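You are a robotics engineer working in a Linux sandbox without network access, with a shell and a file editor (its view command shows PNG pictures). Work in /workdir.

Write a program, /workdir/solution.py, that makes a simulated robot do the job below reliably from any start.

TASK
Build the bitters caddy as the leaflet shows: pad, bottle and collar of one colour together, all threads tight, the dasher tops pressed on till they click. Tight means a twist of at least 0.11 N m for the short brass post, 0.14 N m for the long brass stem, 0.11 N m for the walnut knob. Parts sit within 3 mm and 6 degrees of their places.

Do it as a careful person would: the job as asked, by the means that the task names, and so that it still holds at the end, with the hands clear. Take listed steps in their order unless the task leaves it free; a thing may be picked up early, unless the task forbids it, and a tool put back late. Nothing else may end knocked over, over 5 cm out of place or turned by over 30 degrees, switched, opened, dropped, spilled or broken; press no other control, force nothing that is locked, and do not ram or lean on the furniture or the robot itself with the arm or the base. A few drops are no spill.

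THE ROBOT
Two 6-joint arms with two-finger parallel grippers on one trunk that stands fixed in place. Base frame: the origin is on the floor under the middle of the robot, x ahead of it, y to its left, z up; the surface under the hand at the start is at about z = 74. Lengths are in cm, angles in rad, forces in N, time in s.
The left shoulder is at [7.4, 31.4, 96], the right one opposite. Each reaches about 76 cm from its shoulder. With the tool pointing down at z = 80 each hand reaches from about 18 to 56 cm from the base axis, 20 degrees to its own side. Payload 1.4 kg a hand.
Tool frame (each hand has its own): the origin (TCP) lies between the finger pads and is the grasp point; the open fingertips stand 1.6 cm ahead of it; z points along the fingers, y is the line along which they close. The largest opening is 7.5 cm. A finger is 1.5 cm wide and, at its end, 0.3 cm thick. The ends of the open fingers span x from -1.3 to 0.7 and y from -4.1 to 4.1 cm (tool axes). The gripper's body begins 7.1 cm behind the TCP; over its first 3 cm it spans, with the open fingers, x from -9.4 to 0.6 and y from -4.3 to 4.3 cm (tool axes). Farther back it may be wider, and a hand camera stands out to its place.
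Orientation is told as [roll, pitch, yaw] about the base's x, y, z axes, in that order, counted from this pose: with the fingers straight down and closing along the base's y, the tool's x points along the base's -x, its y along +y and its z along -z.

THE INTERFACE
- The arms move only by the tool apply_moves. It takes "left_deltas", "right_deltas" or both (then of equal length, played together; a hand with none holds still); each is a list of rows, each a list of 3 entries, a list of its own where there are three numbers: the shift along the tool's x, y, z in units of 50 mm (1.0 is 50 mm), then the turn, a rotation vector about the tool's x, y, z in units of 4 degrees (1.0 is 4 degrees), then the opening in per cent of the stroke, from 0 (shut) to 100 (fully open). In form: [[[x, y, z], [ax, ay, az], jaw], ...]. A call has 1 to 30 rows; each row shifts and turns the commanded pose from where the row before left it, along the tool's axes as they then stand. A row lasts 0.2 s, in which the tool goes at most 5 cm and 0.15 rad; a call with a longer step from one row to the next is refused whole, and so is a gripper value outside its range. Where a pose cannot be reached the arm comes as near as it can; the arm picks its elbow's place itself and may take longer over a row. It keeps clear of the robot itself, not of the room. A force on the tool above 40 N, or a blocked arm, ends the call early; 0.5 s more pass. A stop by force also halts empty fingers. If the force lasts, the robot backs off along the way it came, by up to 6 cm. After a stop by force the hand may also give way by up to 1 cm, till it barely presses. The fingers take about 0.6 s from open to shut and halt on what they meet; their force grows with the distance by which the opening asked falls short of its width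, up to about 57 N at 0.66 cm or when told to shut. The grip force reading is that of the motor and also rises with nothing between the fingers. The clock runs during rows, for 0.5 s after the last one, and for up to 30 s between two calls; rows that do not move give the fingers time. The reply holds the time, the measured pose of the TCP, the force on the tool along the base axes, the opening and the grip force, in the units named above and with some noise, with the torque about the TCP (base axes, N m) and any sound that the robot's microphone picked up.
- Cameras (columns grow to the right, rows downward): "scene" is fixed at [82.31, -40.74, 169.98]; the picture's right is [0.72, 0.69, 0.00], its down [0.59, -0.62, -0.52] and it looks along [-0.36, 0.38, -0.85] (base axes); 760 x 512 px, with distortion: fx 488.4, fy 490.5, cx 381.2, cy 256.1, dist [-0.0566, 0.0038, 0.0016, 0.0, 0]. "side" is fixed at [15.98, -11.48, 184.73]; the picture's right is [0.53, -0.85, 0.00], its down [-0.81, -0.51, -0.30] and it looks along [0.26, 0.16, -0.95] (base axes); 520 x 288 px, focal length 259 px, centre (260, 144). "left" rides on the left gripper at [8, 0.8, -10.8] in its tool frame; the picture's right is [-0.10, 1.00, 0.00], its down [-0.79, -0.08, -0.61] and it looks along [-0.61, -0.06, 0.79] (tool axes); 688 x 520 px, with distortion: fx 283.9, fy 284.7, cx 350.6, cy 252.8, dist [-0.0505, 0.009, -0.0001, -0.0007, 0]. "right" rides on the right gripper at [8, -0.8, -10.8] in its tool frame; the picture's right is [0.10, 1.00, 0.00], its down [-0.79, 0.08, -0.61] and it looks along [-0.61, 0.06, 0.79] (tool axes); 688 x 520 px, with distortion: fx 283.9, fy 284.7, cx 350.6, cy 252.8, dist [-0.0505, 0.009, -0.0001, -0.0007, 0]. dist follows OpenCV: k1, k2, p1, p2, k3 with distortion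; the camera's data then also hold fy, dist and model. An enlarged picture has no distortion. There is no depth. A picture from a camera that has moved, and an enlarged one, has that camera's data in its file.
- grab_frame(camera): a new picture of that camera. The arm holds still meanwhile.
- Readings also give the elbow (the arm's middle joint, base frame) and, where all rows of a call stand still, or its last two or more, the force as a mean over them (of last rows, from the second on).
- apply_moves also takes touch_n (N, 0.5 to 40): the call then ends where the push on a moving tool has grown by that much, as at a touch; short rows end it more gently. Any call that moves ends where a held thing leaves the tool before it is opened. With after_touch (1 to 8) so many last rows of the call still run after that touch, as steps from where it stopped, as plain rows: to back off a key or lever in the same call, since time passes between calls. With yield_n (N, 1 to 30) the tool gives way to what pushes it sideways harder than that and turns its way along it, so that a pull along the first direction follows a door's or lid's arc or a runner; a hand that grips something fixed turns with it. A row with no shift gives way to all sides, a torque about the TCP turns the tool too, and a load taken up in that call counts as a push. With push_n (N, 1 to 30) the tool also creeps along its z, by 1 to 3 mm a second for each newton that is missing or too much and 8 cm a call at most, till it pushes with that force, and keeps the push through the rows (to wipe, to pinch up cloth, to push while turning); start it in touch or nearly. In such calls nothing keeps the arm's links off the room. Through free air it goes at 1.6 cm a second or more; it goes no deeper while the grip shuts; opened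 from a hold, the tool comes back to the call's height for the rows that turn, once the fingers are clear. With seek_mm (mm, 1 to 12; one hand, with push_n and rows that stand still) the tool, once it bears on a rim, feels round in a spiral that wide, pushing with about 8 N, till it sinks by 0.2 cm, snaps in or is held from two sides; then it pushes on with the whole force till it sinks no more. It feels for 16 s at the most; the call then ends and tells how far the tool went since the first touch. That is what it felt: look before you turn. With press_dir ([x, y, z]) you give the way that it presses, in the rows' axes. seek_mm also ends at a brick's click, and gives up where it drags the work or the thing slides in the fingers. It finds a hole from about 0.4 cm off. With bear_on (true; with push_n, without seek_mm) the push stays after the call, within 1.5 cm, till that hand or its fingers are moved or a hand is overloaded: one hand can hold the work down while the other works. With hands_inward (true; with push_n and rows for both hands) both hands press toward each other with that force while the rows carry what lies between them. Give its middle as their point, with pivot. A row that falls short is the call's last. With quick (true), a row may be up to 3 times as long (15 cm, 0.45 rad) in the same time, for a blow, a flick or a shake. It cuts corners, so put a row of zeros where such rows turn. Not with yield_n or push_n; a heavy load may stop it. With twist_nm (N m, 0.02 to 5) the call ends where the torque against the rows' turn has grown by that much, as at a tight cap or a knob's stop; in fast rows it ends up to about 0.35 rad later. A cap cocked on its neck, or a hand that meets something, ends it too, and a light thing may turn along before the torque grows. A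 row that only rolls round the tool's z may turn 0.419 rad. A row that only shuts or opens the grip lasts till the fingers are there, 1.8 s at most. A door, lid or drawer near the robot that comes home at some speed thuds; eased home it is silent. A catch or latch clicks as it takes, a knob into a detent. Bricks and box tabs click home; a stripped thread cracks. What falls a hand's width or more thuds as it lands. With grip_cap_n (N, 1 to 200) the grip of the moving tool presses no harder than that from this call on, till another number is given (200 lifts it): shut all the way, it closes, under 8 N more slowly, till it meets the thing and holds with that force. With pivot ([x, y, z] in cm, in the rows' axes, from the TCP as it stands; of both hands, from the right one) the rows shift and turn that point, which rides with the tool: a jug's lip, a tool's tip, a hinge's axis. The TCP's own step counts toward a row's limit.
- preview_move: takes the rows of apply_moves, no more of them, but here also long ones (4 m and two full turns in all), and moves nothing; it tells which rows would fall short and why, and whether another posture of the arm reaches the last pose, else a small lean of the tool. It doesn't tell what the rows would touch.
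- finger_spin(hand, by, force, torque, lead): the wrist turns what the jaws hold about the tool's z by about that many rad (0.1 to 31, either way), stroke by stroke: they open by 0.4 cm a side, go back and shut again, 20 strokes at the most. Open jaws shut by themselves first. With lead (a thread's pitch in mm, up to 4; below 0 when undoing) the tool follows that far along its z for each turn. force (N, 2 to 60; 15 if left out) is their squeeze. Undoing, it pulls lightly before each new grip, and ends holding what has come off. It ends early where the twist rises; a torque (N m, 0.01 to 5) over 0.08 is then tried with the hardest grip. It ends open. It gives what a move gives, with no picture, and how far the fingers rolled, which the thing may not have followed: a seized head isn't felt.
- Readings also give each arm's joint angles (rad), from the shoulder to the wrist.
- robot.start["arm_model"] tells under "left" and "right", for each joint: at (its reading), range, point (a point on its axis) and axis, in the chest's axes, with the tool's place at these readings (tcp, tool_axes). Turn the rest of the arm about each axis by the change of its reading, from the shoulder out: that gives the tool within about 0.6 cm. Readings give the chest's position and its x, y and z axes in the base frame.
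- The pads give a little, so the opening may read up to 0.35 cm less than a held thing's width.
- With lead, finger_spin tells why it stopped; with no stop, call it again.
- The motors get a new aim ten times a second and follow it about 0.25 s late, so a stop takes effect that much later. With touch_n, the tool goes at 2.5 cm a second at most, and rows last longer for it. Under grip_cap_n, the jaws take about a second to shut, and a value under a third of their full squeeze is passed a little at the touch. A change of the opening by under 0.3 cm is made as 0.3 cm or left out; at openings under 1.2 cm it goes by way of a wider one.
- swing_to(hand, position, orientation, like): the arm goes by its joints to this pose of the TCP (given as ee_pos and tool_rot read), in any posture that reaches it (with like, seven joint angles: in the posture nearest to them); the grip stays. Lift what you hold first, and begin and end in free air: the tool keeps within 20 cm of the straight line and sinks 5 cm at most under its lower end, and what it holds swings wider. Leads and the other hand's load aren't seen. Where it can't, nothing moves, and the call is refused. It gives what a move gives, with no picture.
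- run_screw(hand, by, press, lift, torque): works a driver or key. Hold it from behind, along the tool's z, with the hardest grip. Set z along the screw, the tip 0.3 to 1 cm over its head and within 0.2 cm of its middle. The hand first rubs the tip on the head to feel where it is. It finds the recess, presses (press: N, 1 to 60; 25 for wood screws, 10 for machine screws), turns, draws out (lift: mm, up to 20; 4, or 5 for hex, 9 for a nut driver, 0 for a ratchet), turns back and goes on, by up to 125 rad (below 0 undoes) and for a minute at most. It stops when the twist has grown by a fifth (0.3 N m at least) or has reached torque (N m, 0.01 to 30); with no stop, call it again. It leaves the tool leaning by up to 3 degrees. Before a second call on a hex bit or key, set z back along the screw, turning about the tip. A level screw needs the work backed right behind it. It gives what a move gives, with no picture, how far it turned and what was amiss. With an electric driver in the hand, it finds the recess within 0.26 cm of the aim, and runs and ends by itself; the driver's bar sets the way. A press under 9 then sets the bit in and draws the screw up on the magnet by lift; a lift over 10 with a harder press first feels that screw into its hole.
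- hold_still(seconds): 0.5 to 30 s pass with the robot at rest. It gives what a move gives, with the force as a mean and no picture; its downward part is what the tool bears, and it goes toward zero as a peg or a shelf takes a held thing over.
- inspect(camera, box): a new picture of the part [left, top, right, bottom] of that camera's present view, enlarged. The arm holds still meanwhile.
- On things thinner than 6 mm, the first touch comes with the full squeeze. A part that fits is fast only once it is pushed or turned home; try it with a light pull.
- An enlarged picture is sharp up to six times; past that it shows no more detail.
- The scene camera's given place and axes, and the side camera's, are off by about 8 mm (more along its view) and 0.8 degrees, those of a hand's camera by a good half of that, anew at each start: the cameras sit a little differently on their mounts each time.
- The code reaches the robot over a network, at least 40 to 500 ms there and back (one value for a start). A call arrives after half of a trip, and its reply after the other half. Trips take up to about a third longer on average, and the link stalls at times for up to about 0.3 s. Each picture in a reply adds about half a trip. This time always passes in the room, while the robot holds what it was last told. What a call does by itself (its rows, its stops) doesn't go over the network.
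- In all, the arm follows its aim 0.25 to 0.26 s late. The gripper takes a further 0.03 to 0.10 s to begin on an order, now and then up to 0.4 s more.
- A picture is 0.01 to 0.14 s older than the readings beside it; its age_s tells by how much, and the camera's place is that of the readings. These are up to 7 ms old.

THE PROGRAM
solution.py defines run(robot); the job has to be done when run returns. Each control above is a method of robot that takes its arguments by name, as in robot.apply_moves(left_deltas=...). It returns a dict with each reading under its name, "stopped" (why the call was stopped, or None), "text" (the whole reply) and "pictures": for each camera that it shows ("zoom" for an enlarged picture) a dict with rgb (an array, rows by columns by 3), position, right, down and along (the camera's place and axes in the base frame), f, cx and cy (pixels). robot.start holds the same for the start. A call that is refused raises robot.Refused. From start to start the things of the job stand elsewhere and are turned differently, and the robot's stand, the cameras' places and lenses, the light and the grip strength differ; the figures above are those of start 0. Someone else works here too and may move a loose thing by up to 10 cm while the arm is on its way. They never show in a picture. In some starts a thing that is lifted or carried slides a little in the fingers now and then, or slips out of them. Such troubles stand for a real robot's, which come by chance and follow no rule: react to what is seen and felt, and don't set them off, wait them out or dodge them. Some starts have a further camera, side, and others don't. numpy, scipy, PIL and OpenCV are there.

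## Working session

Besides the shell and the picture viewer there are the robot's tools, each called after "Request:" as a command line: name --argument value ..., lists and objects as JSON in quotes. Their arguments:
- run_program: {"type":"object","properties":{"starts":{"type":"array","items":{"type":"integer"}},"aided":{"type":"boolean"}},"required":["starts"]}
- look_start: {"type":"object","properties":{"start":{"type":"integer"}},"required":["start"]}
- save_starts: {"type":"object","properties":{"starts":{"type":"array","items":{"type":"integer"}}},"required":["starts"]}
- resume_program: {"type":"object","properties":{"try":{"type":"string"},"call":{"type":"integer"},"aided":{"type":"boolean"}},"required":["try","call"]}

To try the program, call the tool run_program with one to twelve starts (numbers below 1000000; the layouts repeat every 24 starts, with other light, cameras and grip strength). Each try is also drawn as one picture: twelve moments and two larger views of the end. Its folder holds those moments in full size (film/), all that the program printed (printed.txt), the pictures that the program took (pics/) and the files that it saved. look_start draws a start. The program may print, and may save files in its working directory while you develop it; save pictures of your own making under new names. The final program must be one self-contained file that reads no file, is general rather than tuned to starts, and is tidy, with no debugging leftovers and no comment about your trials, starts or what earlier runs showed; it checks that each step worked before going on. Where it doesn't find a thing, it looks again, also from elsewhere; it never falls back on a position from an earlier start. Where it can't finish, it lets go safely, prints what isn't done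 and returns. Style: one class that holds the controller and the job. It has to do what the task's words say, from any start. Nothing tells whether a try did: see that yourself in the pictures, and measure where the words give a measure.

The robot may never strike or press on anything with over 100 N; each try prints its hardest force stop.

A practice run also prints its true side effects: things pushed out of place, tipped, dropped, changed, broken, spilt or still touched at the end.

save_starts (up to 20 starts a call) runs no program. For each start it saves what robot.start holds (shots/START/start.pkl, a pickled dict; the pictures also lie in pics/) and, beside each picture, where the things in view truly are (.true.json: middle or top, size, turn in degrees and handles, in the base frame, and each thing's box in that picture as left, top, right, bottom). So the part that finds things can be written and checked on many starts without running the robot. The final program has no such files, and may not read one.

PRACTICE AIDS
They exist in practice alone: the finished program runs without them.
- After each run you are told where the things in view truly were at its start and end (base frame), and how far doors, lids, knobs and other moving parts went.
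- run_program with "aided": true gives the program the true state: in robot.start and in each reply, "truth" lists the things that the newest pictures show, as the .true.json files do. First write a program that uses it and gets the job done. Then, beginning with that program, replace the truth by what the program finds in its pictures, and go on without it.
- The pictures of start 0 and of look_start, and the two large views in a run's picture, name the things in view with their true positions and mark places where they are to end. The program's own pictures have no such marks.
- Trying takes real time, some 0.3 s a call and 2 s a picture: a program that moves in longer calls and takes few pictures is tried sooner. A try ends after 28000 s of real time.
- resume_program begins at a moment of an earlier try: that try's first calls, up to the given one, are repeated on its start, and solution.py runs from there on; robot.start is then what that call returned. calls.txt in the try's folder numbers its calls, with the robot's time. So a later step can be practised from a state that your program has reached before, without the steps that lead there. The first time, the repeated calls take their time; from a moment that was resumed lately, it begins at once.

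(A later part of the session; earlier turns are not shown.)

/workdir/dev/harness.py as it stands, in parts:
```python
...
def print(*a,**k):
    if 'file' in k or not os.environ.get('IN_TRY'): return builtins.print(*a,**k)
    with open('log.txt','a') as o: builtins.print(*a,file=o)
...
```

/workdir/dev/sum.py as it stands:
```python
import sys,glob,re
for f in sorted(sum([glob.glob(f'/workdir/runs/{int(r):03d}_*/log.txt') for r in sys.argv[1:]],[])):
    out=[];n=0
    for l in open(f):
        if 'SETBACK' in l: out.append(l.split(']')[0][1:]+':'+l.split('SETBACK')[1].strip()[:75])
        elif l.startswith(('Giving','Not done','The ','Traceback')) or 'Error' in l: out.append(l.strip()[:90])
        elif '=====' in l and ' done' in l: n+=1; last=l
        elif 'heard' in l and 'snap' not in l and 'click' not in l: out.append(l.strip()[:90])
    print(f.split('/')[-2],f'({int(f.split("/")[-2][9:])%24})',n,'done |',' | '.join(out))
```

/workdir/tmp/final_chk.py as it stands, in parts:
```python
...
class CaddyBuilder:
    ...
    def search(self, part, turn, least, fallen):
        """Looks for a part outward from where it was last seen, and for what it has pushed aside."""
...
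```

Request:
run_program --starts '[172,173,174,175,176,177,178,179,180,181,182,183]'

```text
start 172: the program ran to its end; ended at 2355 s after 1026 calls; force stops 0; side effects: none; picture: runs/045_start172/film.png
truly, at the start (base frame, cm): marble caddy base middle [51.1, 9.6, 75.4], turned -35.0 degrees; walnut gallery plate middle [59.2, -22.7, 75.4], turned -87.0 degrees; orange bitters bottle middle [61.3, 43.3, 79.9], turned -90.0 degrees; orange neck collar middle [52.8, 49.5, 75.0], turned -90.0 degrees; red bitters bottle middle [61.3, 55.7, 79.9], turned -90.0 degrees; red neck collar middle [52.8, 37.1, 75.0], turned -90.0 degrees; green bitters bottle middle [61.3, 37.1, 79.9], turned -90.0 degrees; green neck collar middle [52.8, 55.7, 75.0], turned -90.0 degrees; blue bitters bottle middle [61.3, 49.5, 79.9], turned -90.0 degrees; blue neck collar middle [54.3, 42.0, 75.0], turned 1.0 degrees; short brass post middle [58.4, -34.7, 77.6], turned -87.0 degrees; long brass stem middle [63.9, -34.4, 78.4], turned -87.0 degrees; walnut knob middle [48.0, -35.9, 75.8], turned -87.0 degrees; steel dasher top middle [45.3, 49.5, 76.0], turned -90.0 degrees; steel dasher top middle [45.3, 40.2, 76.0], turned -90.0 degrees; steel dasher top middle [34.4, -26.9, 75.5], turned 122.0 degrees
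truly, at the end (base frame, cm): marble caddy base middle [32.8, 0.7, 75.4], turned -43.0 degrees; walnut gallery plate middle [32.8, 0.6, 80.5], turned -44.0 degrees; orange bitters bottle middle [27.0, 0.6, 80.6], turned -153.0 degrees; orange neck collar middle [27.0, 0.6, 83.9], turned -166.0 degrees; red bitters bottle middle [33.0, -5.1, 80.6], turned -170.0 degrees; red neck collar middle [32.9, -5.0, 83.9], turned -42.0 degrees; green bitters bottle middle [38.6, 0.9, 80.6], turned -134.0 degrees; green neck collar middle [38.6, 1.0, 83.9], turned -159.0 degrees; blue bitters bottle middle [32.6, 6.5, 80.6], turned -144.0 degrees; blue neck collar middle [32.6, 6.6, 83.9], turned -73.0 degrees; short brass post middle [32.8, 0.7, 79.1], turned -3.0 degrees; long brass stem middle [32.8, 0.7, 85.3], turned -49.0 degrees; walnut knob middle [32.8, 0.7, 89.7], turned -1.0 degrees; steel dasher top middle [38.6, 0.9, 86.3], turned -74.0 degrees; steel dasher top middle [27.0, 0.6, 86.3], turned -178.0 degrees; steel dasher top middle [33.0, -5.1, 86.3], turned -175.0 degrees
The caddy is built.

start 173: the program ran to its end; ended at 2717 s after 1021 calls; force stops 0; side effects: none; picture: runs/045_start173/film.png
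truly, at the start (base frame, cm): marble caddy base middle [50.8, 3.9, 75.4], turned 24.0 degrees; walnut gallery plate middle [59.7, -27.0, 75.4], turned -82.0 degrees; orange bitters bottle middle [60.9, 37.3, 79.9], turned -180.0 degrees; orange neck collar middle [52.8, 44.5, 75.0], turned -90.0 degrees; red bitters bottle middle [61.3, 50.7, 79.9], turned -90.0 degrees; red neck collar middle [52.8, 32.1, 75.0], turned -90.0 degrees; green bitters bottle middle [61.3, 32.1, 79.9], turned -90.0 degrees; green neck collar middle [52.8, 50.7, 75.0], turned -90.0 degrees; blue bitters bottle middle [61.3, 44.5, 79.9], turned -90.0 degrees; blue neck collar middle [50.3, 38.3, 75.0], turned -27.0 degrees; short brass post middle [59.8, -39.0, 77.6], turned -82.0 degrees; long brass stem middle [65.3, -38.3, 78.4], turned -82.0 degrees; walnut knob middle [49.5, -41.0, 75.8], turned -82.0 degrees; steel dasher top middle [45.3, 44.5, 76.0], turned -90.0 degrees; steel dasher top middle [45.3, 35.2, 76.0], turned -90.0 degrees; steel dasher top middle [42.9, -23.0, 76.0], turned 137.0 degrees
truly, at the end (base frame, cm): marble caddy base middle [32.9, 0.3, 75.4], turned 46.0 degrees; walnut gallery plate middle [32.8, 0.3, 80.5], turned -45.0 degrees; orange bitters bottle middle [32.9, -5.4, 80.6], turned 135.0 degrees; orange neck collar middle [33.0, -5.4, 83.9], turned -144.0 degrees; red bitters bottle middle [38.6, 0.4, 80.6], turned -153.0 degrees; red neck collar middle [38.6, 0.4, 83.9], turned -137.0 degrees; green bitters bottle middle [32.7, 6.1, 80.6], turned -118.0 degrees; green neck collar middle [32.6, 6.1, 83.9], turned -132.0 degrees; blue bitters bottle middle [27.0, 0.2, 80.6], turned -160.0 degrees; blue neck collar middle [27.0, 0.3, 83.9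], turned -131.0 degrees; short brass post middle [32.9, 0.3, 79.1], turned 5.0 degrees; long brass stem middle [32.9, 0.3, 85.3], turned -43.0 degrees; walnut knob middle [32.9, 0.3, 89.7], turned 78.0 degrees; steel dasher top middle [38.6, 0.4, 86.3], turned -74.0 degrees; steel dasher top middle [32.9, -5.4, 86.3], turned -91.0 degrees; steel dasher top middle [27.0, 0.2, 86.3], turned -148.0 degrees
The caddy is built.

start 174: the program ran to its end; ended at 2300 s after 1045 calls; force stops 0; side effects: none; picture: runs/045_start174/film.png
truly, at the start (base frame, cm): marble caddy base middle [50.7, 13.5, 75.4], turned -80.0 degrees; walnut gallery plate middle [58.3, -26.1, 75.4], turned -90.0 degrees; orange bitters bottle middle [61.3, 38.3, 79.9], turned -90.0 degrees; orange neck collar middle [51.1, 44.2, 75.0], turned -91.0 degrees; red bitters bottle middle [61.3, 50.7, 79.9], turned -90.0 degrees; red neck collar middle [48.0, 31.4, 75.0], turned 52.0 degrees; green bitters bottle middle [61.3, 32.1, 79.9], turned -90.0 degrees; green neck collar middle [52.8, 50.7, 75.0], turned -90.0 degrees; blue bitters bottle middle [57.9, 45.0, 79.9], turned -79.0 degrees; blue neck collar middle [46.3, 39.6, 75.0], turned 174.0 degrees; short brass post middle [53.9, -38.0, 75.4], turned 62.0 degrees; long brass stem middle [62.3, -38.1, 78.4], turned -90.0 degrees; walnut knob middle [46.3, -38.6, 75.8], turned -90.0 degrees; steel dasher top middle [45.3, 44.5, 76.0], turned -90.0 degrees; steel dasher top middle [46.9, 49.1, 76.0], turned 155.0 degrees; steel dasher top middle [35.5, -21.6, 75.5], turned 117.0 degrees
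truly, at the end (base frame, cm): marble caddy base middle [32.6, 0.1, 75.4], turned -45.0 degrees; walnut gallery plate middle [32.6, 0.1, 80.5], turned -46.0 degrees; orange bitters bottle middle [26.8, 0.1, 80.6], turned -145.0 degrees; orange neck collar middle [26.8, 0.2, 83.9], turned -138.0 degrees; red bitters bottle middle [32.6, -5.7, 80.6], turned -160.0 degrees; red neck collar middle [32.7, -5.6, 84.0], turned -55.0 degrees; green bitters bottle middle [38.3, 0.1, 80.6], turned -131.0 degrees; green neck collar middle [38.3, 0.2, 83.9], turned -145.0 degrees; blue bitters bottle middle [32.5, 5.9, 80.6], turned -140.0 degrees; blue neck collar middle [32.5, 5.9, 83.9], turned 129.0 degrees; short brass post middle [32.6, 0.1, 79.1], turned 77.0 degrees; long brass stem middle [32.6, 0.1, 85.3], turned -51.0 degrees; walnut knob middle [32.6, 0.1, 89.7], turned 67.0 degrees; steel dasher top middle [26.8, 0.1, 86.3], turned -137.0 degrees; steel dasher top middle [32.6, -5.7, 86.3], turned -26.0 degrees; steel dasher top middle [38.3, 0.1, 86.3], turned -108.0 degrees
The caddy is built.

start 175: the program ran to its end; ended at 2833 s after 1139 calls; force stops 0; side effects: none; picture: runs/045_start175/film.png
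truly, at the start (base frame, cm): marble caddy base middle [42.6, 7.0, 75.4], turned 53.0 degrees; walnut gallery plate middle [58.3, -26.1, 75.4], turned -90.0 degrees; orange bitters bottle middle [61.3, 38.3, 79.9], turned -90.0 degrees; orange neck collar middle [52.8, 44.5, 75.0], turned -90.0 degrees; red bitters bottle middle [61.3, 50.7, 79.9], turned -90.0 degrees; red neck collar middle [48.7, 30.6, 75.0], turned 44.0 degrees; green bitters bottle middle [61.3, 32.1, 79.9], turned -90.0 degrees; green neck collar middle [49.9, 50.2, 75.0], turned -165.0 degrees; blue bitters bottle middle [59.4, 44.8, 79.9], turned 22.0 degrees; blue neck collar middle [55.9, 35.0, 75.0], turned 106.0 degrees; short brass post middle [52.5, -37.9, 75.4], turned -179.0 degrees; long brass stem middle [62.3, -38.1, 78.4], turned -90.0 degrees; walnut knob middle [46.3, -38.6, 75.8], turned -90.0 degrees; steel dasher top middle [43.0, 49.2, 76.0], turned 67.0 degrees; steel dasher top middle [45.3, 35.2, 76.0], turned -90.0 degrees; steel dasher top middle [45.8, -21.6, 76.0], turned -90.0 degrees
truly, at the end (base frame, cm): marble caddy base middle [32.9, 0.5, 75.4], turned 47.0 degrees; walnut gallery plate middle [32.8, 0.4, 80.5], turned -44.0 degrees; orange bitters bottle middle [33.0, -5.3, 80.6], turned -150.0 degrees; orange neck collar middle [33.0, -5.2, 83.9], turned -101.0 degrees; red bitters bottle middle [38.7, 0.6, 80.6], turned -143.0 degrees; red neck collar middle [38.7, 0.5, 83.9], turned 9.0 degrees; green bitters bottle middle [32.6, 6.3, 80.6], turned -134.0 degrees; green neck collar middle [32.6, 6.4, 83.9], turned -133.0 degrees; blue bitters bottle middle [27.1, 0.3, 80.6], turned -51.0 degrees; blue neck collar middle [27.1, 0.3, 83.9], turned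 20.0 degrees; short brass post middle [32.9, 0.5, 79.1], turned 70.0 degrees; long brass stem middle [32.9, 0.5, 85.3], turned -46.0 degrees; walnut knob middle [32.9, 0.5, 89.7], turned 88.0 degrees; steel dasher top middle [33.0, -5.3, 86.3], turned 52.0 degrees; steel dasher top middle [32.6, 6.3, 86.3], turned -150.0 degrees; steel dasher top middle [38.7, 0.6, 86.3], turned -133.0 degrees
The caddy is built.

start 176: the program ran to its end; ended at 2376 s after 1043 calls; force stops 0; side effects: none; picture: runs/045_start176/film.png
truly, at the start (base frame, cm): marble caddy base middle [47.4, 2.4, 75.4], turned -42.0 degrees; walnut gallery plate middle [58.3, -26.1, 75.4], turned -90.0 degrees; orange bitters bottle middle [60.4, 36.5, 79.9], turned -99.0 degrees; orange neck collar middle [52.9, 43.9, 75.0], turned -99.0 degrees; red bitters bottle middle [62.2, 48.8, 79.9], turned -99.0 degrees; red neck collar middle [54.6, 31.7, 75.0], turned -106.0 degrees; green bitters bottle middle [59.5, 30.4, 79.9], turned -99.0 degrees; green neck collar middle [53.8, 50.0, 75.0], turned -99.0 degrees; blue bitters bottle middle [46.6, 46.6, 79.9], turned -124.0 degrees; blue neck collar middle [58.0, 42.3, 75.0], turned 170.0 degrees; short brass post middle [52.8, -39.5, 75.4], turned 140.0 degrees; long brass stem middle [62.3, -38.1, 78.4], turned -90.0 degrees; walnut knob middle [46.3, -38.6, 75.8], turned -90.0 degrees; steel dasher top middle [26.1, 45.4, 75.5], turned 53.0 degrees; steel dasher top middle [44.7, 39.2, 76.0], turned -164.0 degrees; steel dasher top middle [34.3, -30.0, 75.5], turned 97.0 degrees
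truly, at the end (base frame, cm): marble caddy base middle [33.1, -0.2, 75.4], turned -44.0 degrees; walnut gallery plate middle [33.1, -0.2, 80.5], turned -45.0 degrees; orange bitters bottle middle [27.3, -0.2, 80.6], turned -152.0 degrees; orange neck collar middle [27.3, -0.2, 83.9], turned 179.0 degrees; red bitters bottle middle [33.1, -5.9, 80.6], turned -156.0 degrees; red neck collar middle [33.1, -5.9, 84.0], turned -55.0 degrees; green bitters bottle middle [38.8, -0.2, 80.6], turned -135.0 degrees; green neck collar middle [38.8, -0.2, 83.9], turned -158.0 degrees; blue bitters bottle middle [33.1, 5.6, 80.6], turned 155.0 degrees; blue neck collar middle [33.0, 5.5, 83.9], turned 135.0 degrees; short brass post middle [33.1, -0.2, 79.1], turned 37.0 degrees; long brass stem middle [33.1, -0.2, 85.3], turned -56.0 degrees; walnut knob middle [33.1, -0.2, 89.7], turned 51.0 degrees; steel dasher top middle [27.3, -0.2, 86.3], turned -70.0 degrees; steel dasher top middle [33.1, -6.0, 86.3], turned -155.0 degrees; steel dasher top middle [38.8, -0.2, 86.3], turned -175.0 degrees
The caddy is built.

start 177: the program ran to its end; ended at 2667 s after 1036 calls; force stops 0; side effects: none; picture: runs/045_start177/film.png
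truly, at the start (base frame, cm): marble caddy base middle [42.9, 3.6, 75.4], turned 70.0 degrees; walnut gallery plate middle [49.3, -31.7, 75.4], turned -8.0 degrees; orange bitters bottle middle [61.3, 33.3, 79.9], turned -90.0 degrees; orange neck collar middle [52.8, 39.5, 75.0], turned -90.0 degrees; red bitters bottle middle [61.3, 45.7, 79.9], turned -90.0 degrees; red neck collar middle [55.1, 27.1, 75.0], turned 179.0 degrees; green bitters bottle middle [61.3, 27.1, 79.9], turned -90.0 degrees; green neck collar middle [54.7, 44.9, 75.0], turned 96.0 degrees; blue bitters bottle middle [61.3, 39.5, 79.9], turned -90.0 degrees; blue neck collar middle [52.8, 33.3, 75.0], turned -90.0 degrees; short brass post middle [51.5, -43.2, 75.4], turned 136.0 degrees; long brass stem middle [62.3, -43.1, 78.4], turned -90.0 degrees; walnut knob middle [46.3, -43.6, 75.8], turned -90.0 degrees; steel dasher top middle [44.2, 42.7, 76.0], turned 49.0 degrees; steel dasher top middle [45.3, 30.2, 76.0], turned -90.0 degrees; steel dasher top middle [35.1, -31.0, 75.5], turned 110.0 degrees
truly, at the end (base frame, cm): marble caddy base middle [32.6, -0.5, 75.4], turned 48.0 degrees; walnut gallery plate middle [32.6, -0.5, 80.5], turned 47.0 degrees; orange bitters bottle middle [32.8, -6.2, 80.6], turned -130.0 degrees; orange neck collar middle [32.8, -6.2, 83.9], turned -160.0 degrees; red bitters bottle middle [38.3, -0.2, 80.6], turned -142.0 degrees; red neck collar middle [38.3, -0.1, 83.9], turned 149.0 degrees; green bitters bottle middle [32.2, 5.2, 80.6], turned -123.0 degrees; green neck collar middle [32.2, 5.3, 83.9], turned 179.0 degrees; blue bitters bottle middle [26.7, -0.8, 80.6], turned -169.0 degrees; blue neck collar middle [26.7, -0.9, 83.9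], turned 170.0 degrees; short brass post middle [32.6, -0.5, 79.1], turned 81.0 degrees; long brass stem middle [32.6, -0.5, 85.3], turned -42.0 degrees; walnut knob middle [32.6, -0.5, 89.7], turned 74.0 degrees; steel dasher top middle [32.8, -6.2, 86.3], turned -114.0 degrees; steel dasher top middle [38.3, -0.2, 86.3], turned -89.0 degrees; steel dasher top middle [32.2, 5.2, 86.3], turned 51.0 degrees
The caddy is built.

start 178: the program ran to its end; ended at 2979 s after 1109 calls; force stops 0; side effects: none; picture: runs/045_start178/film.png
truly, at the start (base frame, cm): marble caddy base middle [45.3, 10.0, 75.4], turned -147.0 degrees; walnut gallery plate middle [58.3, -26.1, 75.4], turned -90.0 degrees; orange bitters bottle middle [61.3, 38.3, 79.9], turned -90.0 degrees; orange neck collar middle [50.6, 44.4, 75.0], turned 18.0 degrees; red bitters bottle middle [61.3, 50.7, 79.9], turned -90.0 degrees; red neck collar middle [52.8, 32.1, 75.0], turned -90.0 degrees; green bitters bottle middle [61.3, 32.1, 79.9], turned -90.0 degrees; green neck collar middle [52.8, 50.7, 75.0], turned -90.0 degrees; blue bitters bottle middle [61.3, 44.5, 79.9], turned -90.0 degrees; blue neck collar middle [52.8, 38.3, 75.0], turned -90.0 degrees; short brass post middle [56.8, -38.1, 77.6], turned -90.0 degrees; long brass stem middle [62.3, -38.1, 78.4], turned -90.0 degrees; walnut knob middle [46.3, -38.6, 75.8], turned -90.0 degrees; steel dasher top middle [45.3, 44.5, 76.0], turned -90.0 degrees; steel dasher top middle [45.3, 35.2, 76.0], turned -90.0 degrees; steel dasher top middle [44.9, -28.4, 76.0], turned -116.0 degrees
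truly, at the end (base frame, cm): marble caddy base middle [31.5, 0.6, 75.4], turned -135.0 degrees; walnut gallery plate middle [31.5, 0.6, 80.5], turned -47.0 degrees; orange bitters bottle middle [31.5, 6.4, 80.6], turned -148.0 degrees; orange neck collar middle [31.5, 6.4, 83.9], turned 35.0 degrees; red bitters bottle middle [25.7, 0.7, 80.6], turned -155.0 degrees; red neck collar middle [25.7, 0.8, 83.9], turned -120.0 degrees; green bitters bottle middle [31.4, -5.1, 80.6], turned -137.0 degrees; green neck collar middle [31.4, -5.0, 83.9], turned -168.0 degrees; blue bitters bottle middle [37.3, 0.6, 80.6], turned -144.0 degrees; blue neck collar middle [37.3, 0.6, 83.9], turned -162.0 degrees; short brass post middle [31.5, 0.6, 79.1], turned -19.0 degrees; long brass stem middle [31.5, 0.6, 85.3], turned -56.0 degrees; walnut knob middle [31.5, 0.6, 89.7], turned 75.0 degrees; steel dasher top middle [31.4, -5.1, 86.3], turned -93.0 degrees; steel dasher top middle [25.7, 0.7, 86.3], turned -178.0 degrees; steel dasher top middle [31.5, 6.4, 86.3], turned 81.0 degrees
The caddy is built.

start 179: the program ran to its end; ended at 2180 s after 986 calls; force stops 0; side effects: none; picture: runs/045_start179/film.png
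truly, at the start (base frame, cm): marble caddy base middle [43.9, 11.5, 75.4], turned -28.0 degrees; walnut gallery plate middle [58.3, -26.1, 75.4], turned -90.0 degrees; orange bitters bottle middle [61.3, 38.3, 79.9], turned -90.0 degrees; orange neck collar middle [47.9, 41.9, 75.0], turned 14.0 degrees; red bitters bottle middle [61.3, 50.7, 79.9], turned -90.0 degrees; red neck collar middle [50.4, 31.8, 75.0], turned -57.0 degrees; green bitters bottle middle [61.3, 32.1, 79.9], turned -90.0 degrees; green neck collar middle [52.8, 50.7, 75.0], turned -90.0 degrees; blue bitters bottle middle [61.3, 44.5, 79.9], turned -90.0 degrees; blue neck collar middle [52.8, 38.3, 75.0], turned -90.0 degrees; short brass post middle [56.8, -38.1, 77.6], turned -90.0 degrees; long brass stem middle [62.3, -38.1, 78.4], turned -90.0 degrees; walnut knob middle [46.3, -38.6, 75.8], turned -90.0 degrees; steel dasher top middle [43.9, 49.7, 76.0], turned 113.0 degrees; steel dasher top middle [45.3, 35.2, 76.0], turned -90.0 degrees; steel dasher top middle [44.3, -24.2, 76.0], turned 101.0 degrees
truly, at the end (base frame, cm): marble caddy base middle [32.6, 0.7, 75.4], turned -42.0 degrees; walnut gallery plate middle [32.6, 0.8, 80.5], turned -43.0 degrees; orange bitters bottle middle [26.8, 0.5, 80.6], turned -144.0 degrees; orange neck collar middle [26.9, 0.5, 83.9], turned -42.0 degrees; red bitters bottle middle [32.9, -5.0, 80.6], turned -165.0 degrees; red neck collar middle [32.9, -4.9, 83.9], turned -158.0 degrees; green bitters bottle middle [38.3, 0.9, 80.6], turned -133.0 degrees; green neck collar middle [38.3, 1.0, 83.9], turned -135.0 degrees; blue bitters bottle middle [32.3, 6.4, 80.6], turned -154.0 degrees; blue neck collar middle [32.3, 6.4, 83.9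], turned -131.0 degrees; short brass post middle [32.6, 0.7, 79.1], turned -25.0 degrees; long brass stem middle [32.6, 0.7, 85.3], turned -44.0 degrees; walnut knob middle [32.6, 0.7, 89.7], turned 78.0 degrees; steel dasher top middle [32.9, -5.0, 86.3], turned -52.0 degrees; steel dasher top middle [26.8, 0.5, 86.3], turned -119.0 degrees; steel dasher top middle [38.3, 0.9, 86.3], turned 74.0 degrees
The caddy is built.

start 180: the program ran to its end; ended at 5766 s after 2253 calls; force stops 0; side effects: none; picture: runs/045_start180/film.png
truly, at the start (base frame, cm): marble caddy base middle [46.8, -1.8, 75.4], turned -15.0 degrees; walnut gallery plate middle [58.3, -36.1, 75.4], turned -90.0 degrees; orange bitters bottle middle [57.6, 28.2, 79.9], turned 34.0 degrees; orange neck collar middle [52.6, 34.5, 75.0], turned -89.0 degrees; red bitters bottle middle [61.0, 40.9, 79.9], turned -89.0 degrees; red neck collar middle [52.9, 22.1, 75.0], turned -89.0 degrees; green bitters bottle middle [61.4, 22.3, 79.9], turned -89.0 degrees; green neck collar middle [52.5, 40.7, 75.0], turned -89.0 degrees; blue bitters bottle middle [61.1, 34.7, 79.9], turned -89.0 degrees; blue neck collar middle [47.9, 29.7, 75.0], turned -85.0 degrees; short brass post middle [53.0, -48.6, 75.4], turned -69.0 degrees; long brass stem middle [62.3, -48.1, 78.4], turned -90.0 degrees; walnut knob middle [46.3, -48.6, 75.8], turned -90.0 degrees; steel dasher top middle [45.5, 38.0, 76.0], turned 37.0 degrees; steel dasher top middle [45.3, 25.0, 76.0], turned -89.0 degrees; steel dasher top middle [33.1, -38.0, 75.5], turned 117.0 degrees
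truly, at the end (base frame, cm): marble caddy base middle [31.7, 2.5, 75.4], turned -44.0 degrees; walnut gallery plate middle [55.6, -24.3, 75.8], turned -80.0 degrees; orange bitters bottle middle [25.9, 2.4, 80.6], turned 1.0 degrees; orange neck collar middle [52.6, 34.5, 75.0], turned -89.0 degrees; red bitters bottle middle [31.9, -3.2, 80.6], turned -130.0 degrees; red neck collar middle [52.9, 22.1, 75.0], turned -89.0 degrees; green bitters bottle middle [37.5, 2.7, 80.6], turned -128.0 degrees; green neck collar middle [52.5, 40.7, 75.0], turned -89.0 degrees; blue bitters bottle middle [31.6, 8.3, 80.6], turned -144.0 degrees; blue neck collar middle [47.9, 29.7, 75.0], turned -85.0 degrees; short brass post middle [31.7, 2.5, 79.1], turned 82.0 degrees; long brass stem middle [62.3, -48.1, 78.4], turned -90.0 degrees; walnut knob middle [46.3, -48.6, 75.8], turned -90.0 degrees; steel dasher top middle [45.5, 38.0, 76.0], turned 37.0 degrees; steel dasher top middle [45.3, 25.0, 76.0], turned -89.0 degrees; steel dasher top middle [33.1, -38.0, 75.5], turned 117.0 degrees
Giving up: too many setbacks
Not done: plate, brass stem, blue collar, green collar, red collar, orange collar, dasher, dasher, dasher, dasher, knob

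start 181: the program ran to its end; ended at 2531 s after 1015 calls; force stops 0; side effects: none; picture: runs/045_start181/film.png
truly, at the start (base frame, cm): marble caddy base middle [54.2, 4.3, 75.4], turned -80.0 degrees; walnut gallery plate middle [58.5, -26.4, 75.4], turned -85.0 degrees; orange bitters bottle middle [61.3, 38.3, 79.9], turned -90.0 degrees; orange neck collar middle [52.8, 44.5, 75.0], turned -90.0 degrees; red bitters bottle middle [61.3, 50.7, 79.9], turned -90.0 degrees; red neck collar middle [52.8, 32.1, 75.0], turned -90.0 degrees; green bitters bottle middle [61.3, 32.1, 79.9], turned -90.0 degrees; green neck collar middle [52.8, 50.7, 75.0], turned -90.0 degrees; blue bitters bottle middle [61.3, 44.5, 79.9], turned -90.0 degrees; blue neck collar middle [46.6, 42.4, 75.0], turned 18.0 degrees; short brass post middle [58.0, -38.4, 77.6], turned -85.0 degrees; long brass stem middle [63.5, -38.0, 78.4], turned -85.0 degrees; walnut knob middle [47.6, -39.8, 75.8], turned -85.0 degrees; steel dasher top middle [43.8, 47.8, 76.0], turned 139.0 degrees; steel dasher top middle [45.3, 35.2, 76.0], turned -90.0 degrees; steel dasher top middle [44.0, -26.1, 76.0], turned 132.0 degrees
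truly, at the end (base frame, cm): marble caddy base middle [32.9, -0.1, 75.4], turned -45.0 degrees; walnut gallery plate middle [32.9, -0.1, 80.5], turned -46.0 degrees; orange bitters bottle middle [27.1, 0.0, 80.6], turned -152.0 degrees; orange neck collar middle [27.1, 0.0, 83.9], turned -99.0 degrees; red bitters bottle middle [32.9, -5.9, 80.6], turned -150.0 degrees; red neck collar middle [32.9, -5.8, 84.0], turned -162.0 degrees; green bitters bottle middle [38.6, -0.1, 80.6], turned -135.0 degrees; green neck collar middle [38.7, -0.1, 83.9], turned -150.0 degrees; blue bitters bottle middle [32.8, 5.6, 80.6], turned -150.0 degrees; blue neck collar middle [32.8, 5.7, 83.9], turned -25.0 degrees; short brass post middle [32.9, -0.1, 79.1], turned -11.0 degrees; long brass stem middle [32.9, -0.1, 85.3], turned -46.0 degrees; walnut knob middle [32.9, -0.1, 89.7], turned 78.0 degrees; steel dasher top middle [27.1, 0.0, 86.3], turned 93.0 degrees; steel dasher top middle [32.9, -5.9, 86.3], turned 88.0 degrees; steel dasher top middle [32.8, 5.6, 86.3], turned -49.0 degrees
The caddy is built.

start 182: the program ran to its end; ended at 2370 s after 1028 calls; force stops 0; side effects: none; picture: runs/045_start182/film.png
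truly, at the start (base frame, cm): marble caddy base middle [53.0, 1.3, 75.4], turned 164.0 degrees; walnut gallery plate middle [58.3, -26.1, 75.4], turned -90.0 degrees; orange bitters bottle middle [61.3, 38.3, 79.9], turned -90.0 degrees; orange neck collar middle [52.8, 44.5, 75.0], turned -90.0 degrees; red bitters bottle middle [61.3, 50.7, 79.9], turned -90.0 degrees; red neck collar middle [54.0, 31.0, 75.0], turned 112.0 degrees; green bitters bottle middle [61.3, 32.1, 79.9], turned -90.0 degrees; green neck collar middle [52.8, 50.7, 75.0], turned -90.0 degrees; blue bitters bottle middle [61.3, 44.5, 79.9], turned -90.0 degrees; blue neck collar middle [55.0, 38.7, 75.0], turned 165.0 degrees; short brass post middle [56.8, -38.1, 77.6], turned -90.0 degrees; long brass stem middle [62.3, -38.1, 78.4], turned -90.0 degrees; walnut knob middle [46.3, -38.6, 75.8], turned -90.0 degrees; steel dasher top middle [45.3, 44.5, 76.0], turned -90.0 degrees; steel dasher top middle [45.3, 35.2, 76.0], turned -90.0 degrees; steel dasher top middle [32.8, -27.8, 75.5], turned -82.0 degrees
truly, at the end (base frame, cm): marble caddy base middle [33.0, -0.5, 75.4], turned 137.0 degrees; walnut gallery plate middle [33.0, -0.5, 80.5], turned -44.0 degrees; orange bitters bottle middle [38.7, -0.4, 80.6], turned -133.0 degrees; orange neck collar middle [38.7, -0.3, 83.9], turned -122.0 degrees; red bitters bottle middle [32.8, 5.3, 80.6], turned -145.0 degrees; red neck collar middle [32.8, 5.4, 84.0], turned 177.0 degrees; green bitters bottle middle [27.2, -0.6, 80.6], turned -137.0 degrees; green neck collar middle [27.2, -0.6, 83.9], turned -163.0 degrees; blue bitters bottle middle [33.1, -6.3, 80.6], turned -160.0 degrees; blue neck collar middle [33.1, -6.2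, 83.9], turned 94.0 degrees; short brass post middle [33.0, -0.5, 79.1], turned -13.0 degrees; long brass stem middle [33.0, -0.5, 85.3], turned -50.0 degrees; walnut knob middle [33.0, -0.5, 89.7], turned 16.0 degrees; steel dasher top middle [32.8, 5.3, 86.3], turned -152.0 degrees; steel dasher top middle [27.2, -0.6, 86.3], turned -178.0 degrees; steel dasher top middle [38.7, -0.4, 86.3], turned 72.0 degrees
The caddy is built.

start 183: the program ran to its end; ended at 2606 s after 1016 calls; force stops 0; side effects: none; picture: runs/045_start183/film.png
truly, at the start (base frame, cm): marble caddy base middle [48.1, 13.3, 75.4], turned 140.0 degrees; walnut gallery plate middle [58.3, -26.1, 75.4], turned -90.0 degrees; orange bitters bottle middle [61.3, 38.3, 79.9], turned -90.0 degrees; orange neck collar middle [52.8, 44.5, 75.0], turned -90.0 degrees; red bitters bottle middle [61.3, 50.7, 79.9], turned -90.0 degrees; red neck collar middle [50.8, 32.7, 75.0], turned -39.0 degrees; green bitters bottle middle [61.3, 32.1, 79.9], turned -90.0 degrees; green neck collar middle [52.8, 50.7, 75.0], turned -90.0 degrees; blue bitters bottle middle [61.3, 44.5, 79.9], turned -90.0 degrees; blue neck collar middle [52.8, 38.3, 75.0], turned -90.0 degrees; short brass post middle [56.8, -38.1, 77.6], turned -90.0 degrees; long brass stem middle [62.3, -38.1, 78.4], turned -90.0 degrees; walnut knob middle [46.3, -38.6, 75.8], turned -90.0 degrees; steel dasher top middle [45.4, 38.6, 76.0], turned 36.0 degrees; steel dasher top middle [26.9, 40.2, 75.5], turned 78.0 degrees; steel dasher top middle [45.8, -21.6, 76.0], turned -90.0 degrees
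truly, at the end (base frame, cm): marble caddy base middle [32.9, 0.6, 75.4], turned 136.0 degrees; walnut gallery plate middle [32.9, 0.6, 80.5], turned -45.0 degrees; orange bitters bottle middle [38.6, 0.7, 80.6], turned -131.0 degrees; orange neck collar middle [38.6, 0.8, 83.9], turned -132.0 degrees; red bitters bottle middle [32.7, 6.4, 80.6], turned -145.0 degrees; red neck collar middle [32.7, 6.4, 83.9], turned -19.0 degrees; green bitters bottle middle [27.2, 0.5, 80.6], turned -135.0 degrees; green neck collar middle [27.1, 0.6, 83.9], turned -160.0 degrees; blue bitters bottle middle [33.0, -5.3, 80.6], turned -162.0 degrees; blue neck collar middle [33.0, -5.2, 83.9], turned -133.0 degrees; short brass post middle [32.9, 0.6, 79.1], turned -15.0 degrees; long brass stem middle [32.9, 0.6, 85.3], turned -66.0 degrees; walnut knob middle [32.9, 0.6, 89.7], turned 78.0 degrees; steel dasher top middle [38.6, 0.7, 86.3], turned 94.0 degrees; steel dasher top middle [32.7, 6.4, 86.3], turned 3.0 degrees; steel dasher top middle [27.2, 0.5, 86.3], turned -60.0 degrees
The caddy is built.
```

```bash
cd /workdir; python3 dev/sum.py 45 | cut -c1-900; sed -n '/install plate/,$p' runs/045_start180/log.txt | grep -v "saw .*bottle\|saw .*collar\|saw dasher\|saw knob\|saw brass stem" | cut -c1-160 | head -70
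```

```text
045_start172 (4) 16 done | The caddy is built.
045_start173 (5) 16 done | 717:the dasher doesn't go on | The caddy is built.
045_start174 (6) 16 done | The caddy is built.
045_start175 (7) 16 done | 648:the fingers rest on something beside the red collar | 670:the fingers rest on something beside the red collar | The caddy is built.
045_start176 (8) 16 done | The caddy is built.
045_start177 (9) 16 done | The caddy is built.
045_start178 (10) 16 done | 259:stopped in row 10 (left hand): the held thing left the tool; the commanded  | 531:the arm can't go that way | 556:the arm can't go that way | 580:the arm can't go that way | 899:the knob isn't where it was | The caddy is built.
045_start179 (11) 16 done | The caddy is built.
045_start180 (12) 5 done | 415:stopped in row 9 (right hand): the held thing left the tool; the commanded  | 624:the plate isn't to be found | 830:the plate isn't to be found | 1036:the plate isn't to be found | 1242:the plate isn't to be found | 1449:the plate isn't to be found | 1658:the plate isn't to be found | 1837:stopped in row 3 (left hand): the arm was blocked; the commanded pose is no | 2045:the plate isn't to be found | 2252:the plate isn't to be found | Giving up: too many setbacks | Not done: plate, brass stem, blue collar, green collar, red collar, orange collar, dasher,
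045_start181 (13) 16 done | 792:the knob isn't where it was | 822:the knob hasn't caught its thread | The caddy is built.
045_start182 (14) 16 done | 730:the dasher isn't where it was | 798:the dasher doesn't go on | The caddy is built.
045_start183 (15) 16 done | The caddy is built.
[400] install plate
[403]   hold [ 58.1 -37.7  76.7] tilt 19 q [-0.14  1.03  1.14  0.61  1.51 -0.08]
[406]     saw plate True 1.08 [ 0.06  0.26  0.12 -0.2  -0.08  0.1 ]
[406]   hold [ 58.1 -37.4  76.8] tilt 19 q [-0.13  1.02  1.14  0.61  1.52 -0.08]
[409]     saw plate True 1.08 [ 0.01 -0.19  0.02  0.01 -0.03 -0.17]
[415] STOPPED stopped in row 9 (right hand): the held thing left the tool; the commanded pose is now the measured one
[415] SETBACK stopped in row 9 (right hand): the held thing left the tool; the commanded pose is now the measured one
[415] ===== before regain t=955 cpu=61
[417] install plate
[420]   recognise plate None
[422]   recognise plate None
[424]   recognise plate None
[426]   recognise plate None
[428]   recognise plate None
[430]   recognise plate None
[432]   recognise plate None
[434]   recognise plate None
[437]   recognise plate None
[440]   recognise plate None
[442]   recognise plate None
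[444]   recognise plate None
[446]   recognise plate None
[449]   recognise plate None
[451]   recognise plate None
[453]   recognise plate None
[455]   recognise plate None
[457]   recognise plate None
[459]   recognise plate None
[461]   recognise plate None
[461] ===== prepared t=1062 cpu=108
[461] [[ 0.56 -0.1   0.26 -6.15 -0.13  0.79 -1.27 -0.27  0.34 -0.07  0.54  0.    0.01 -0.   -0.  ]
 [-1.1  -0.51  1.68  0.99  1.27 -2.62  1.27  0.27  0.28  0.12  0.27 -0.13 -0.06  0.02  0.03]]
[461] views [8, 10] rms [0.3  0.51 0.74 0.1  0.18 0.16] max [0.79 1.14 1.75 0.17 0.61 0.35] base [ 32.632   1.672  74.023  -0.179  -0.163 -44.575]
[486]   recognise plate None
[486]   recognise brass stem [ 62.4 -50.   74.2  -0.4   0.6   1.2]
[486]   recognise blue collar [49.3 29.2 74.1 -0.   0.4 -1.2]
[486]   recognise green collar [54.1 40.2 74.1  0.   0.1 -0.8]
[486]   recognise red collar [54.3 21.4 73.9  0.1  0.4 -0.6]
[486]   recognise orange collar [54.2 34.  74.   0.1  0.2  0.8]
[486]   recognise knob [ 46.2 -50.1  74.2   0.1   0.1   0.3]
[486]   recognise dasher [ 36.3 -43.9  73.3  -0.2   0.2   1.5]
[486]   recognise dasher [47.1 37.5 74.   0.   0.3 -0.3]
[486]   recognise dasher [46.5 24.5 74.2  0.2  0.2 -0.4]
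[486]   recognise dasher [ 33.  -39.   73.7   0.   -0.2   2. ]
[486] ===== surveyed t=1096 cpu=150
[488]   recognise plate None
[490]   recognise plate None
[492]   recognise plate None
[494]   recognise plate None
[496]   recognise plate None
[498]   recognise plate None
[500]   recognise plate None
[502]   recognise plate None
[505]   recognise plate None
[508]   recognise plate None
[510]   recognise plate None
[512]   recognise plate None
[514]   recognise plate None
[517]   recognise plate None
[519]   recognise plate None
[521]   recognise plate None
[523]   recognise plate None
[525]   recognise plate None
[527]   recognise plate None
[529]   recognise plate None
[529] ===== prepared t=1241 cpu=202
[529] [[ 0.56 -0.1   0.26 -6.15 -0.13  0.79 -1.27 -0.27  0.34 -0.07  0.54  0.    0.01 -0.   -0.  ]
 [-1.1  -0.51  1.68  0.99  1.27 -2.62  1.27  0.27  0.28  0.12  0.27 -0.13 -0.06  0.02  0.03]]
[529] views [8, 10] rms [0.3  0.51 0.74 0.1  0.18 0.16] max [0.79 1.14 1.75 0.17 0.61 0.35] base [ 32.632   1.672  74.023  -0.179  -0.163 -44.575]
[555]   recognise plate None
```

View /workdir/runs/045_start180/film.png

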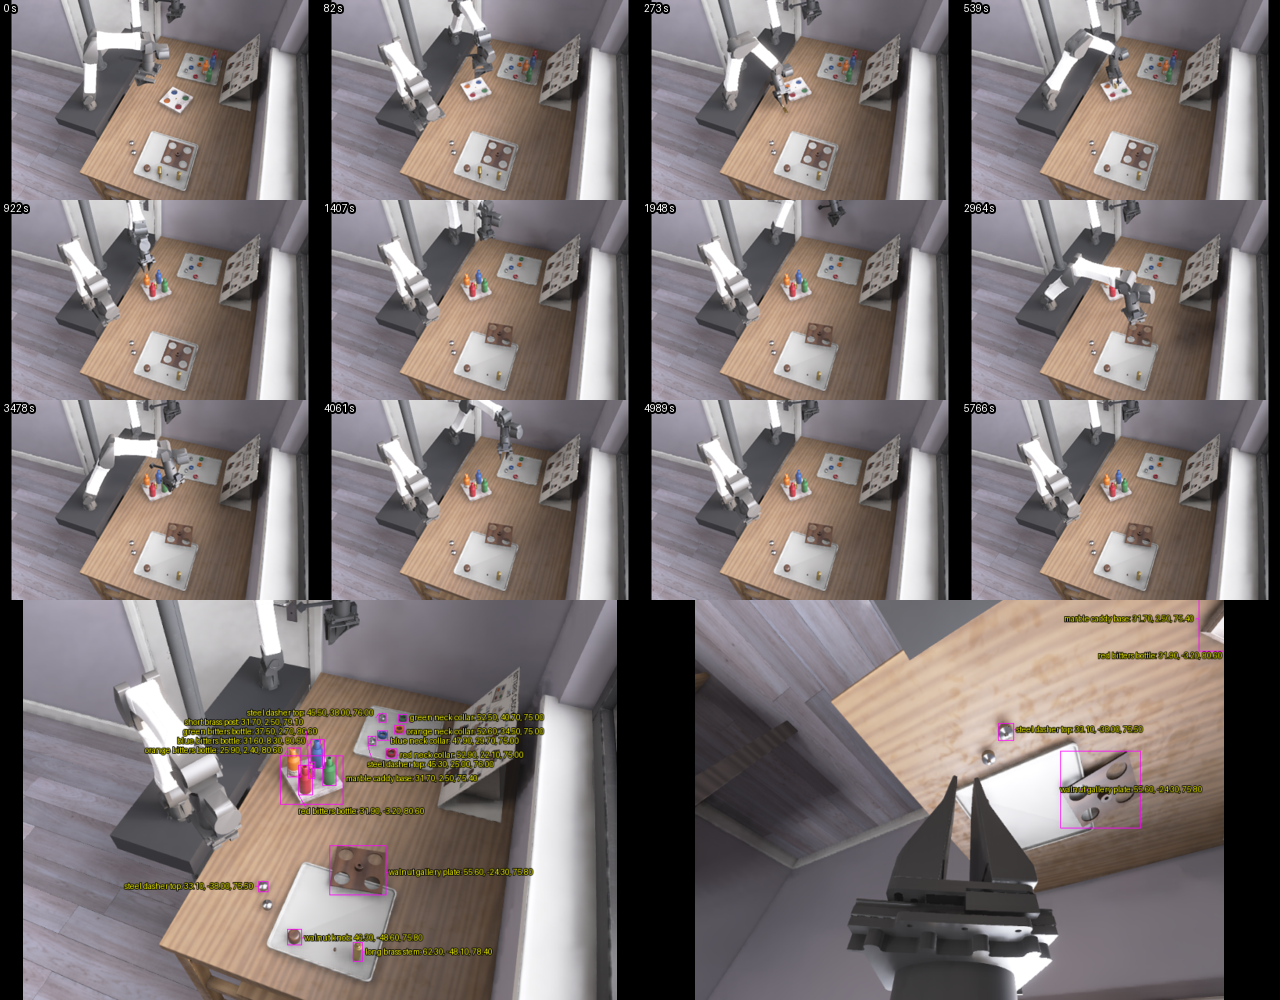

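```bash
cd /workdir; cat > tmp/t13.py <<'EOF'
import glob,re,os,ast
import numpy as np
for R in sorted(glob.glob('/workdir/runs/0[2-9]*_*')):
    if not os.path.exists(R+'/trace.txt'): continue
    T=open(R+'/trace.txt').read().split('\n'); L=open(R+'/log.txt').read().split('\n')
    for i,l in enumerate(T):
        if 'left the tool' in l:
            n=int(l.split()[0]); part=[m for m in L if ' install ' in m and int(m[1:m.index(']')])<=n]
            pos=lambda l:np.array(ast.literal_eval(l[l.index('['):l.index(']')+1]))
            j=i-1
            while j>0 and float(re.search(r' w (\S+) (\S+)',T[j-1])[2])>10: j-=1
            print(os.path.basename(R),n,part[-1].split('install ')[1] if part else '', 'at',pos(l),'from pick',(pos(l)-pos(T[j])).round(1),'calls',i-j,'dt',round(float(l.split()[5])-float(T[j].split()[5]),1),re.search(r'row \d+',l)[0],'of',l.split()[3])
EOF
python3 tmp/t13.py
```

```text
024_start49 127 brass post at [ 24.51 -24.13  77.78] from pick [-0.4 -0.8  1.1] calls 1 dt 2.1 row 2 of 2
024_start49 165 brass post at [ 24.51 -24.4   77.85] from pick [-0.4 -0.8  1.2] calls 1 dt 2.0 row 1 of 2
024_start60 187 brass post at [ 22.89 -24.41  76.98] from pick [-1.1 -0.6  1. ] calls 1 dt 2.8 row 9 of 10
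024_start60 230 brass post at [ 23.35 -24.55  77.08] from pick [-0.9 -0.8  1. ] calls 1 dt 2.8 row 9 of 10
024_start60 308 brass post at [ 23.54 -24.64  77.16] from pick [-0.5 -0.7  1.1] calls 1 dt 1.8 row 2 of 2
024_start68 303 brass post at [ 24.15 -28.31  77.17] from pick [-0.6 -0.8  1.2] calls 1 dt 2.0 row 1 of 2
024_start68 379 brass post at [ 24.11 -28.18  77.01] from pick [-0.4 -0.8  1.2] calls 1 dt 2.0 row 2 of 2
025_start82 950 knob at [33.01  1.87 90.91] from pick [ 1.2  1.8 -0.2] calls 1 dt 4.7 row 20 of 21
030_start96 970 knob at [34.79  2.33 90.63] from pick [1.  2.2 0.1] calls 3 dt 8.7 row 4 of 4
030_start96 992 knob at [34.79  2.25 91.29] from pick [1.1 2.1 0.2] calls 3 dt 8.5 row 4 of 4
033_start129 1006 knob at [33.04  2.24 90.83] from pick [ 0.3  2.2 -0.2] calls 2 dt 4.6 row 1 of 14
036_start160 286 red bottle at [61.41 44.95 88.43] from pick [0.1 0.1 4.3] calls 1 dt 3.2 row 10 of 10
036_start165 993 knob at [32.86  2.64 90.66] from pick [0.1 2.  0. ] calls 1 dt 3.9 row 14 of 14
036_start165 1014 knob at [33.02  2.97 91.38] from pick [ 0.4  2.3 -0. ] calls 2 dt 4.4 row 1 of 14
036_start165 1034 knob at [32.97  3.04 91.24] from pick [ 0.3  2.4 -0. ] calls 1 dt 4.5 row 14 of 14
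037_start100 182 brass post at [29.94 25.21 79.73] from pick [-1.6  6.1  4.2] calls 2 dt 8.9 row 13 of 30
037_start140 121 brass post at [ 33.57 -17.72  79.46] from pick [-15.8   7.7   3. ] calls 2 dt 10.0 row 25 of 30
037_start140 963 red bottle at [55.8  40.68 79.97] from pick [ 0.1 -0.2  0.6] calls 1 dt 1.6 row 4 of 11
038_start113 522 orange bottle at [37.41 34.02 81.89] from pick [-11.3 -11.4   4.3] calls 2 dt 7.8 row 12 of 18
039_start111 118 brass post at [ 53.47 -38.23  81.33] from pick [0.1 0.  4.6] calls 1 dt 3.3 row 10 of 10
039_start111 445 red bottle at [50.48 46.46 80.36] from pick [0.2 0.  2.6] calls 1 dt 2.3 row 6 of 10
039_start140 669 brass stem at [ 54.41 -40.42  79.77] from pick [-0.  -0.   2.9] calls 1 dt 2.5 row 7 of 10
039_start140 735 brass stem at [ 26.55 -34.24  83.95] from pick [0.1 0.  3.4] calls 1 dt 2.1 row 8 of 12
039_start140 1021 red collar at [32.43 -5.96 91.62] from pick [-17.9 -31.7  14.8] calls 2 dt 7.6 row 17 of 17
045_start178 259 green bottle at [60.91 32.17 89.46] from pick [-0.1  0.   4.7] calls 1 dt 3.4 row 10 of 10
045_start180 415 plate at [ 53.36 -18.77  86.89] from pick [-4.8 17.7  9.9] calls 2 dt 5.1 row 9 of 22
```

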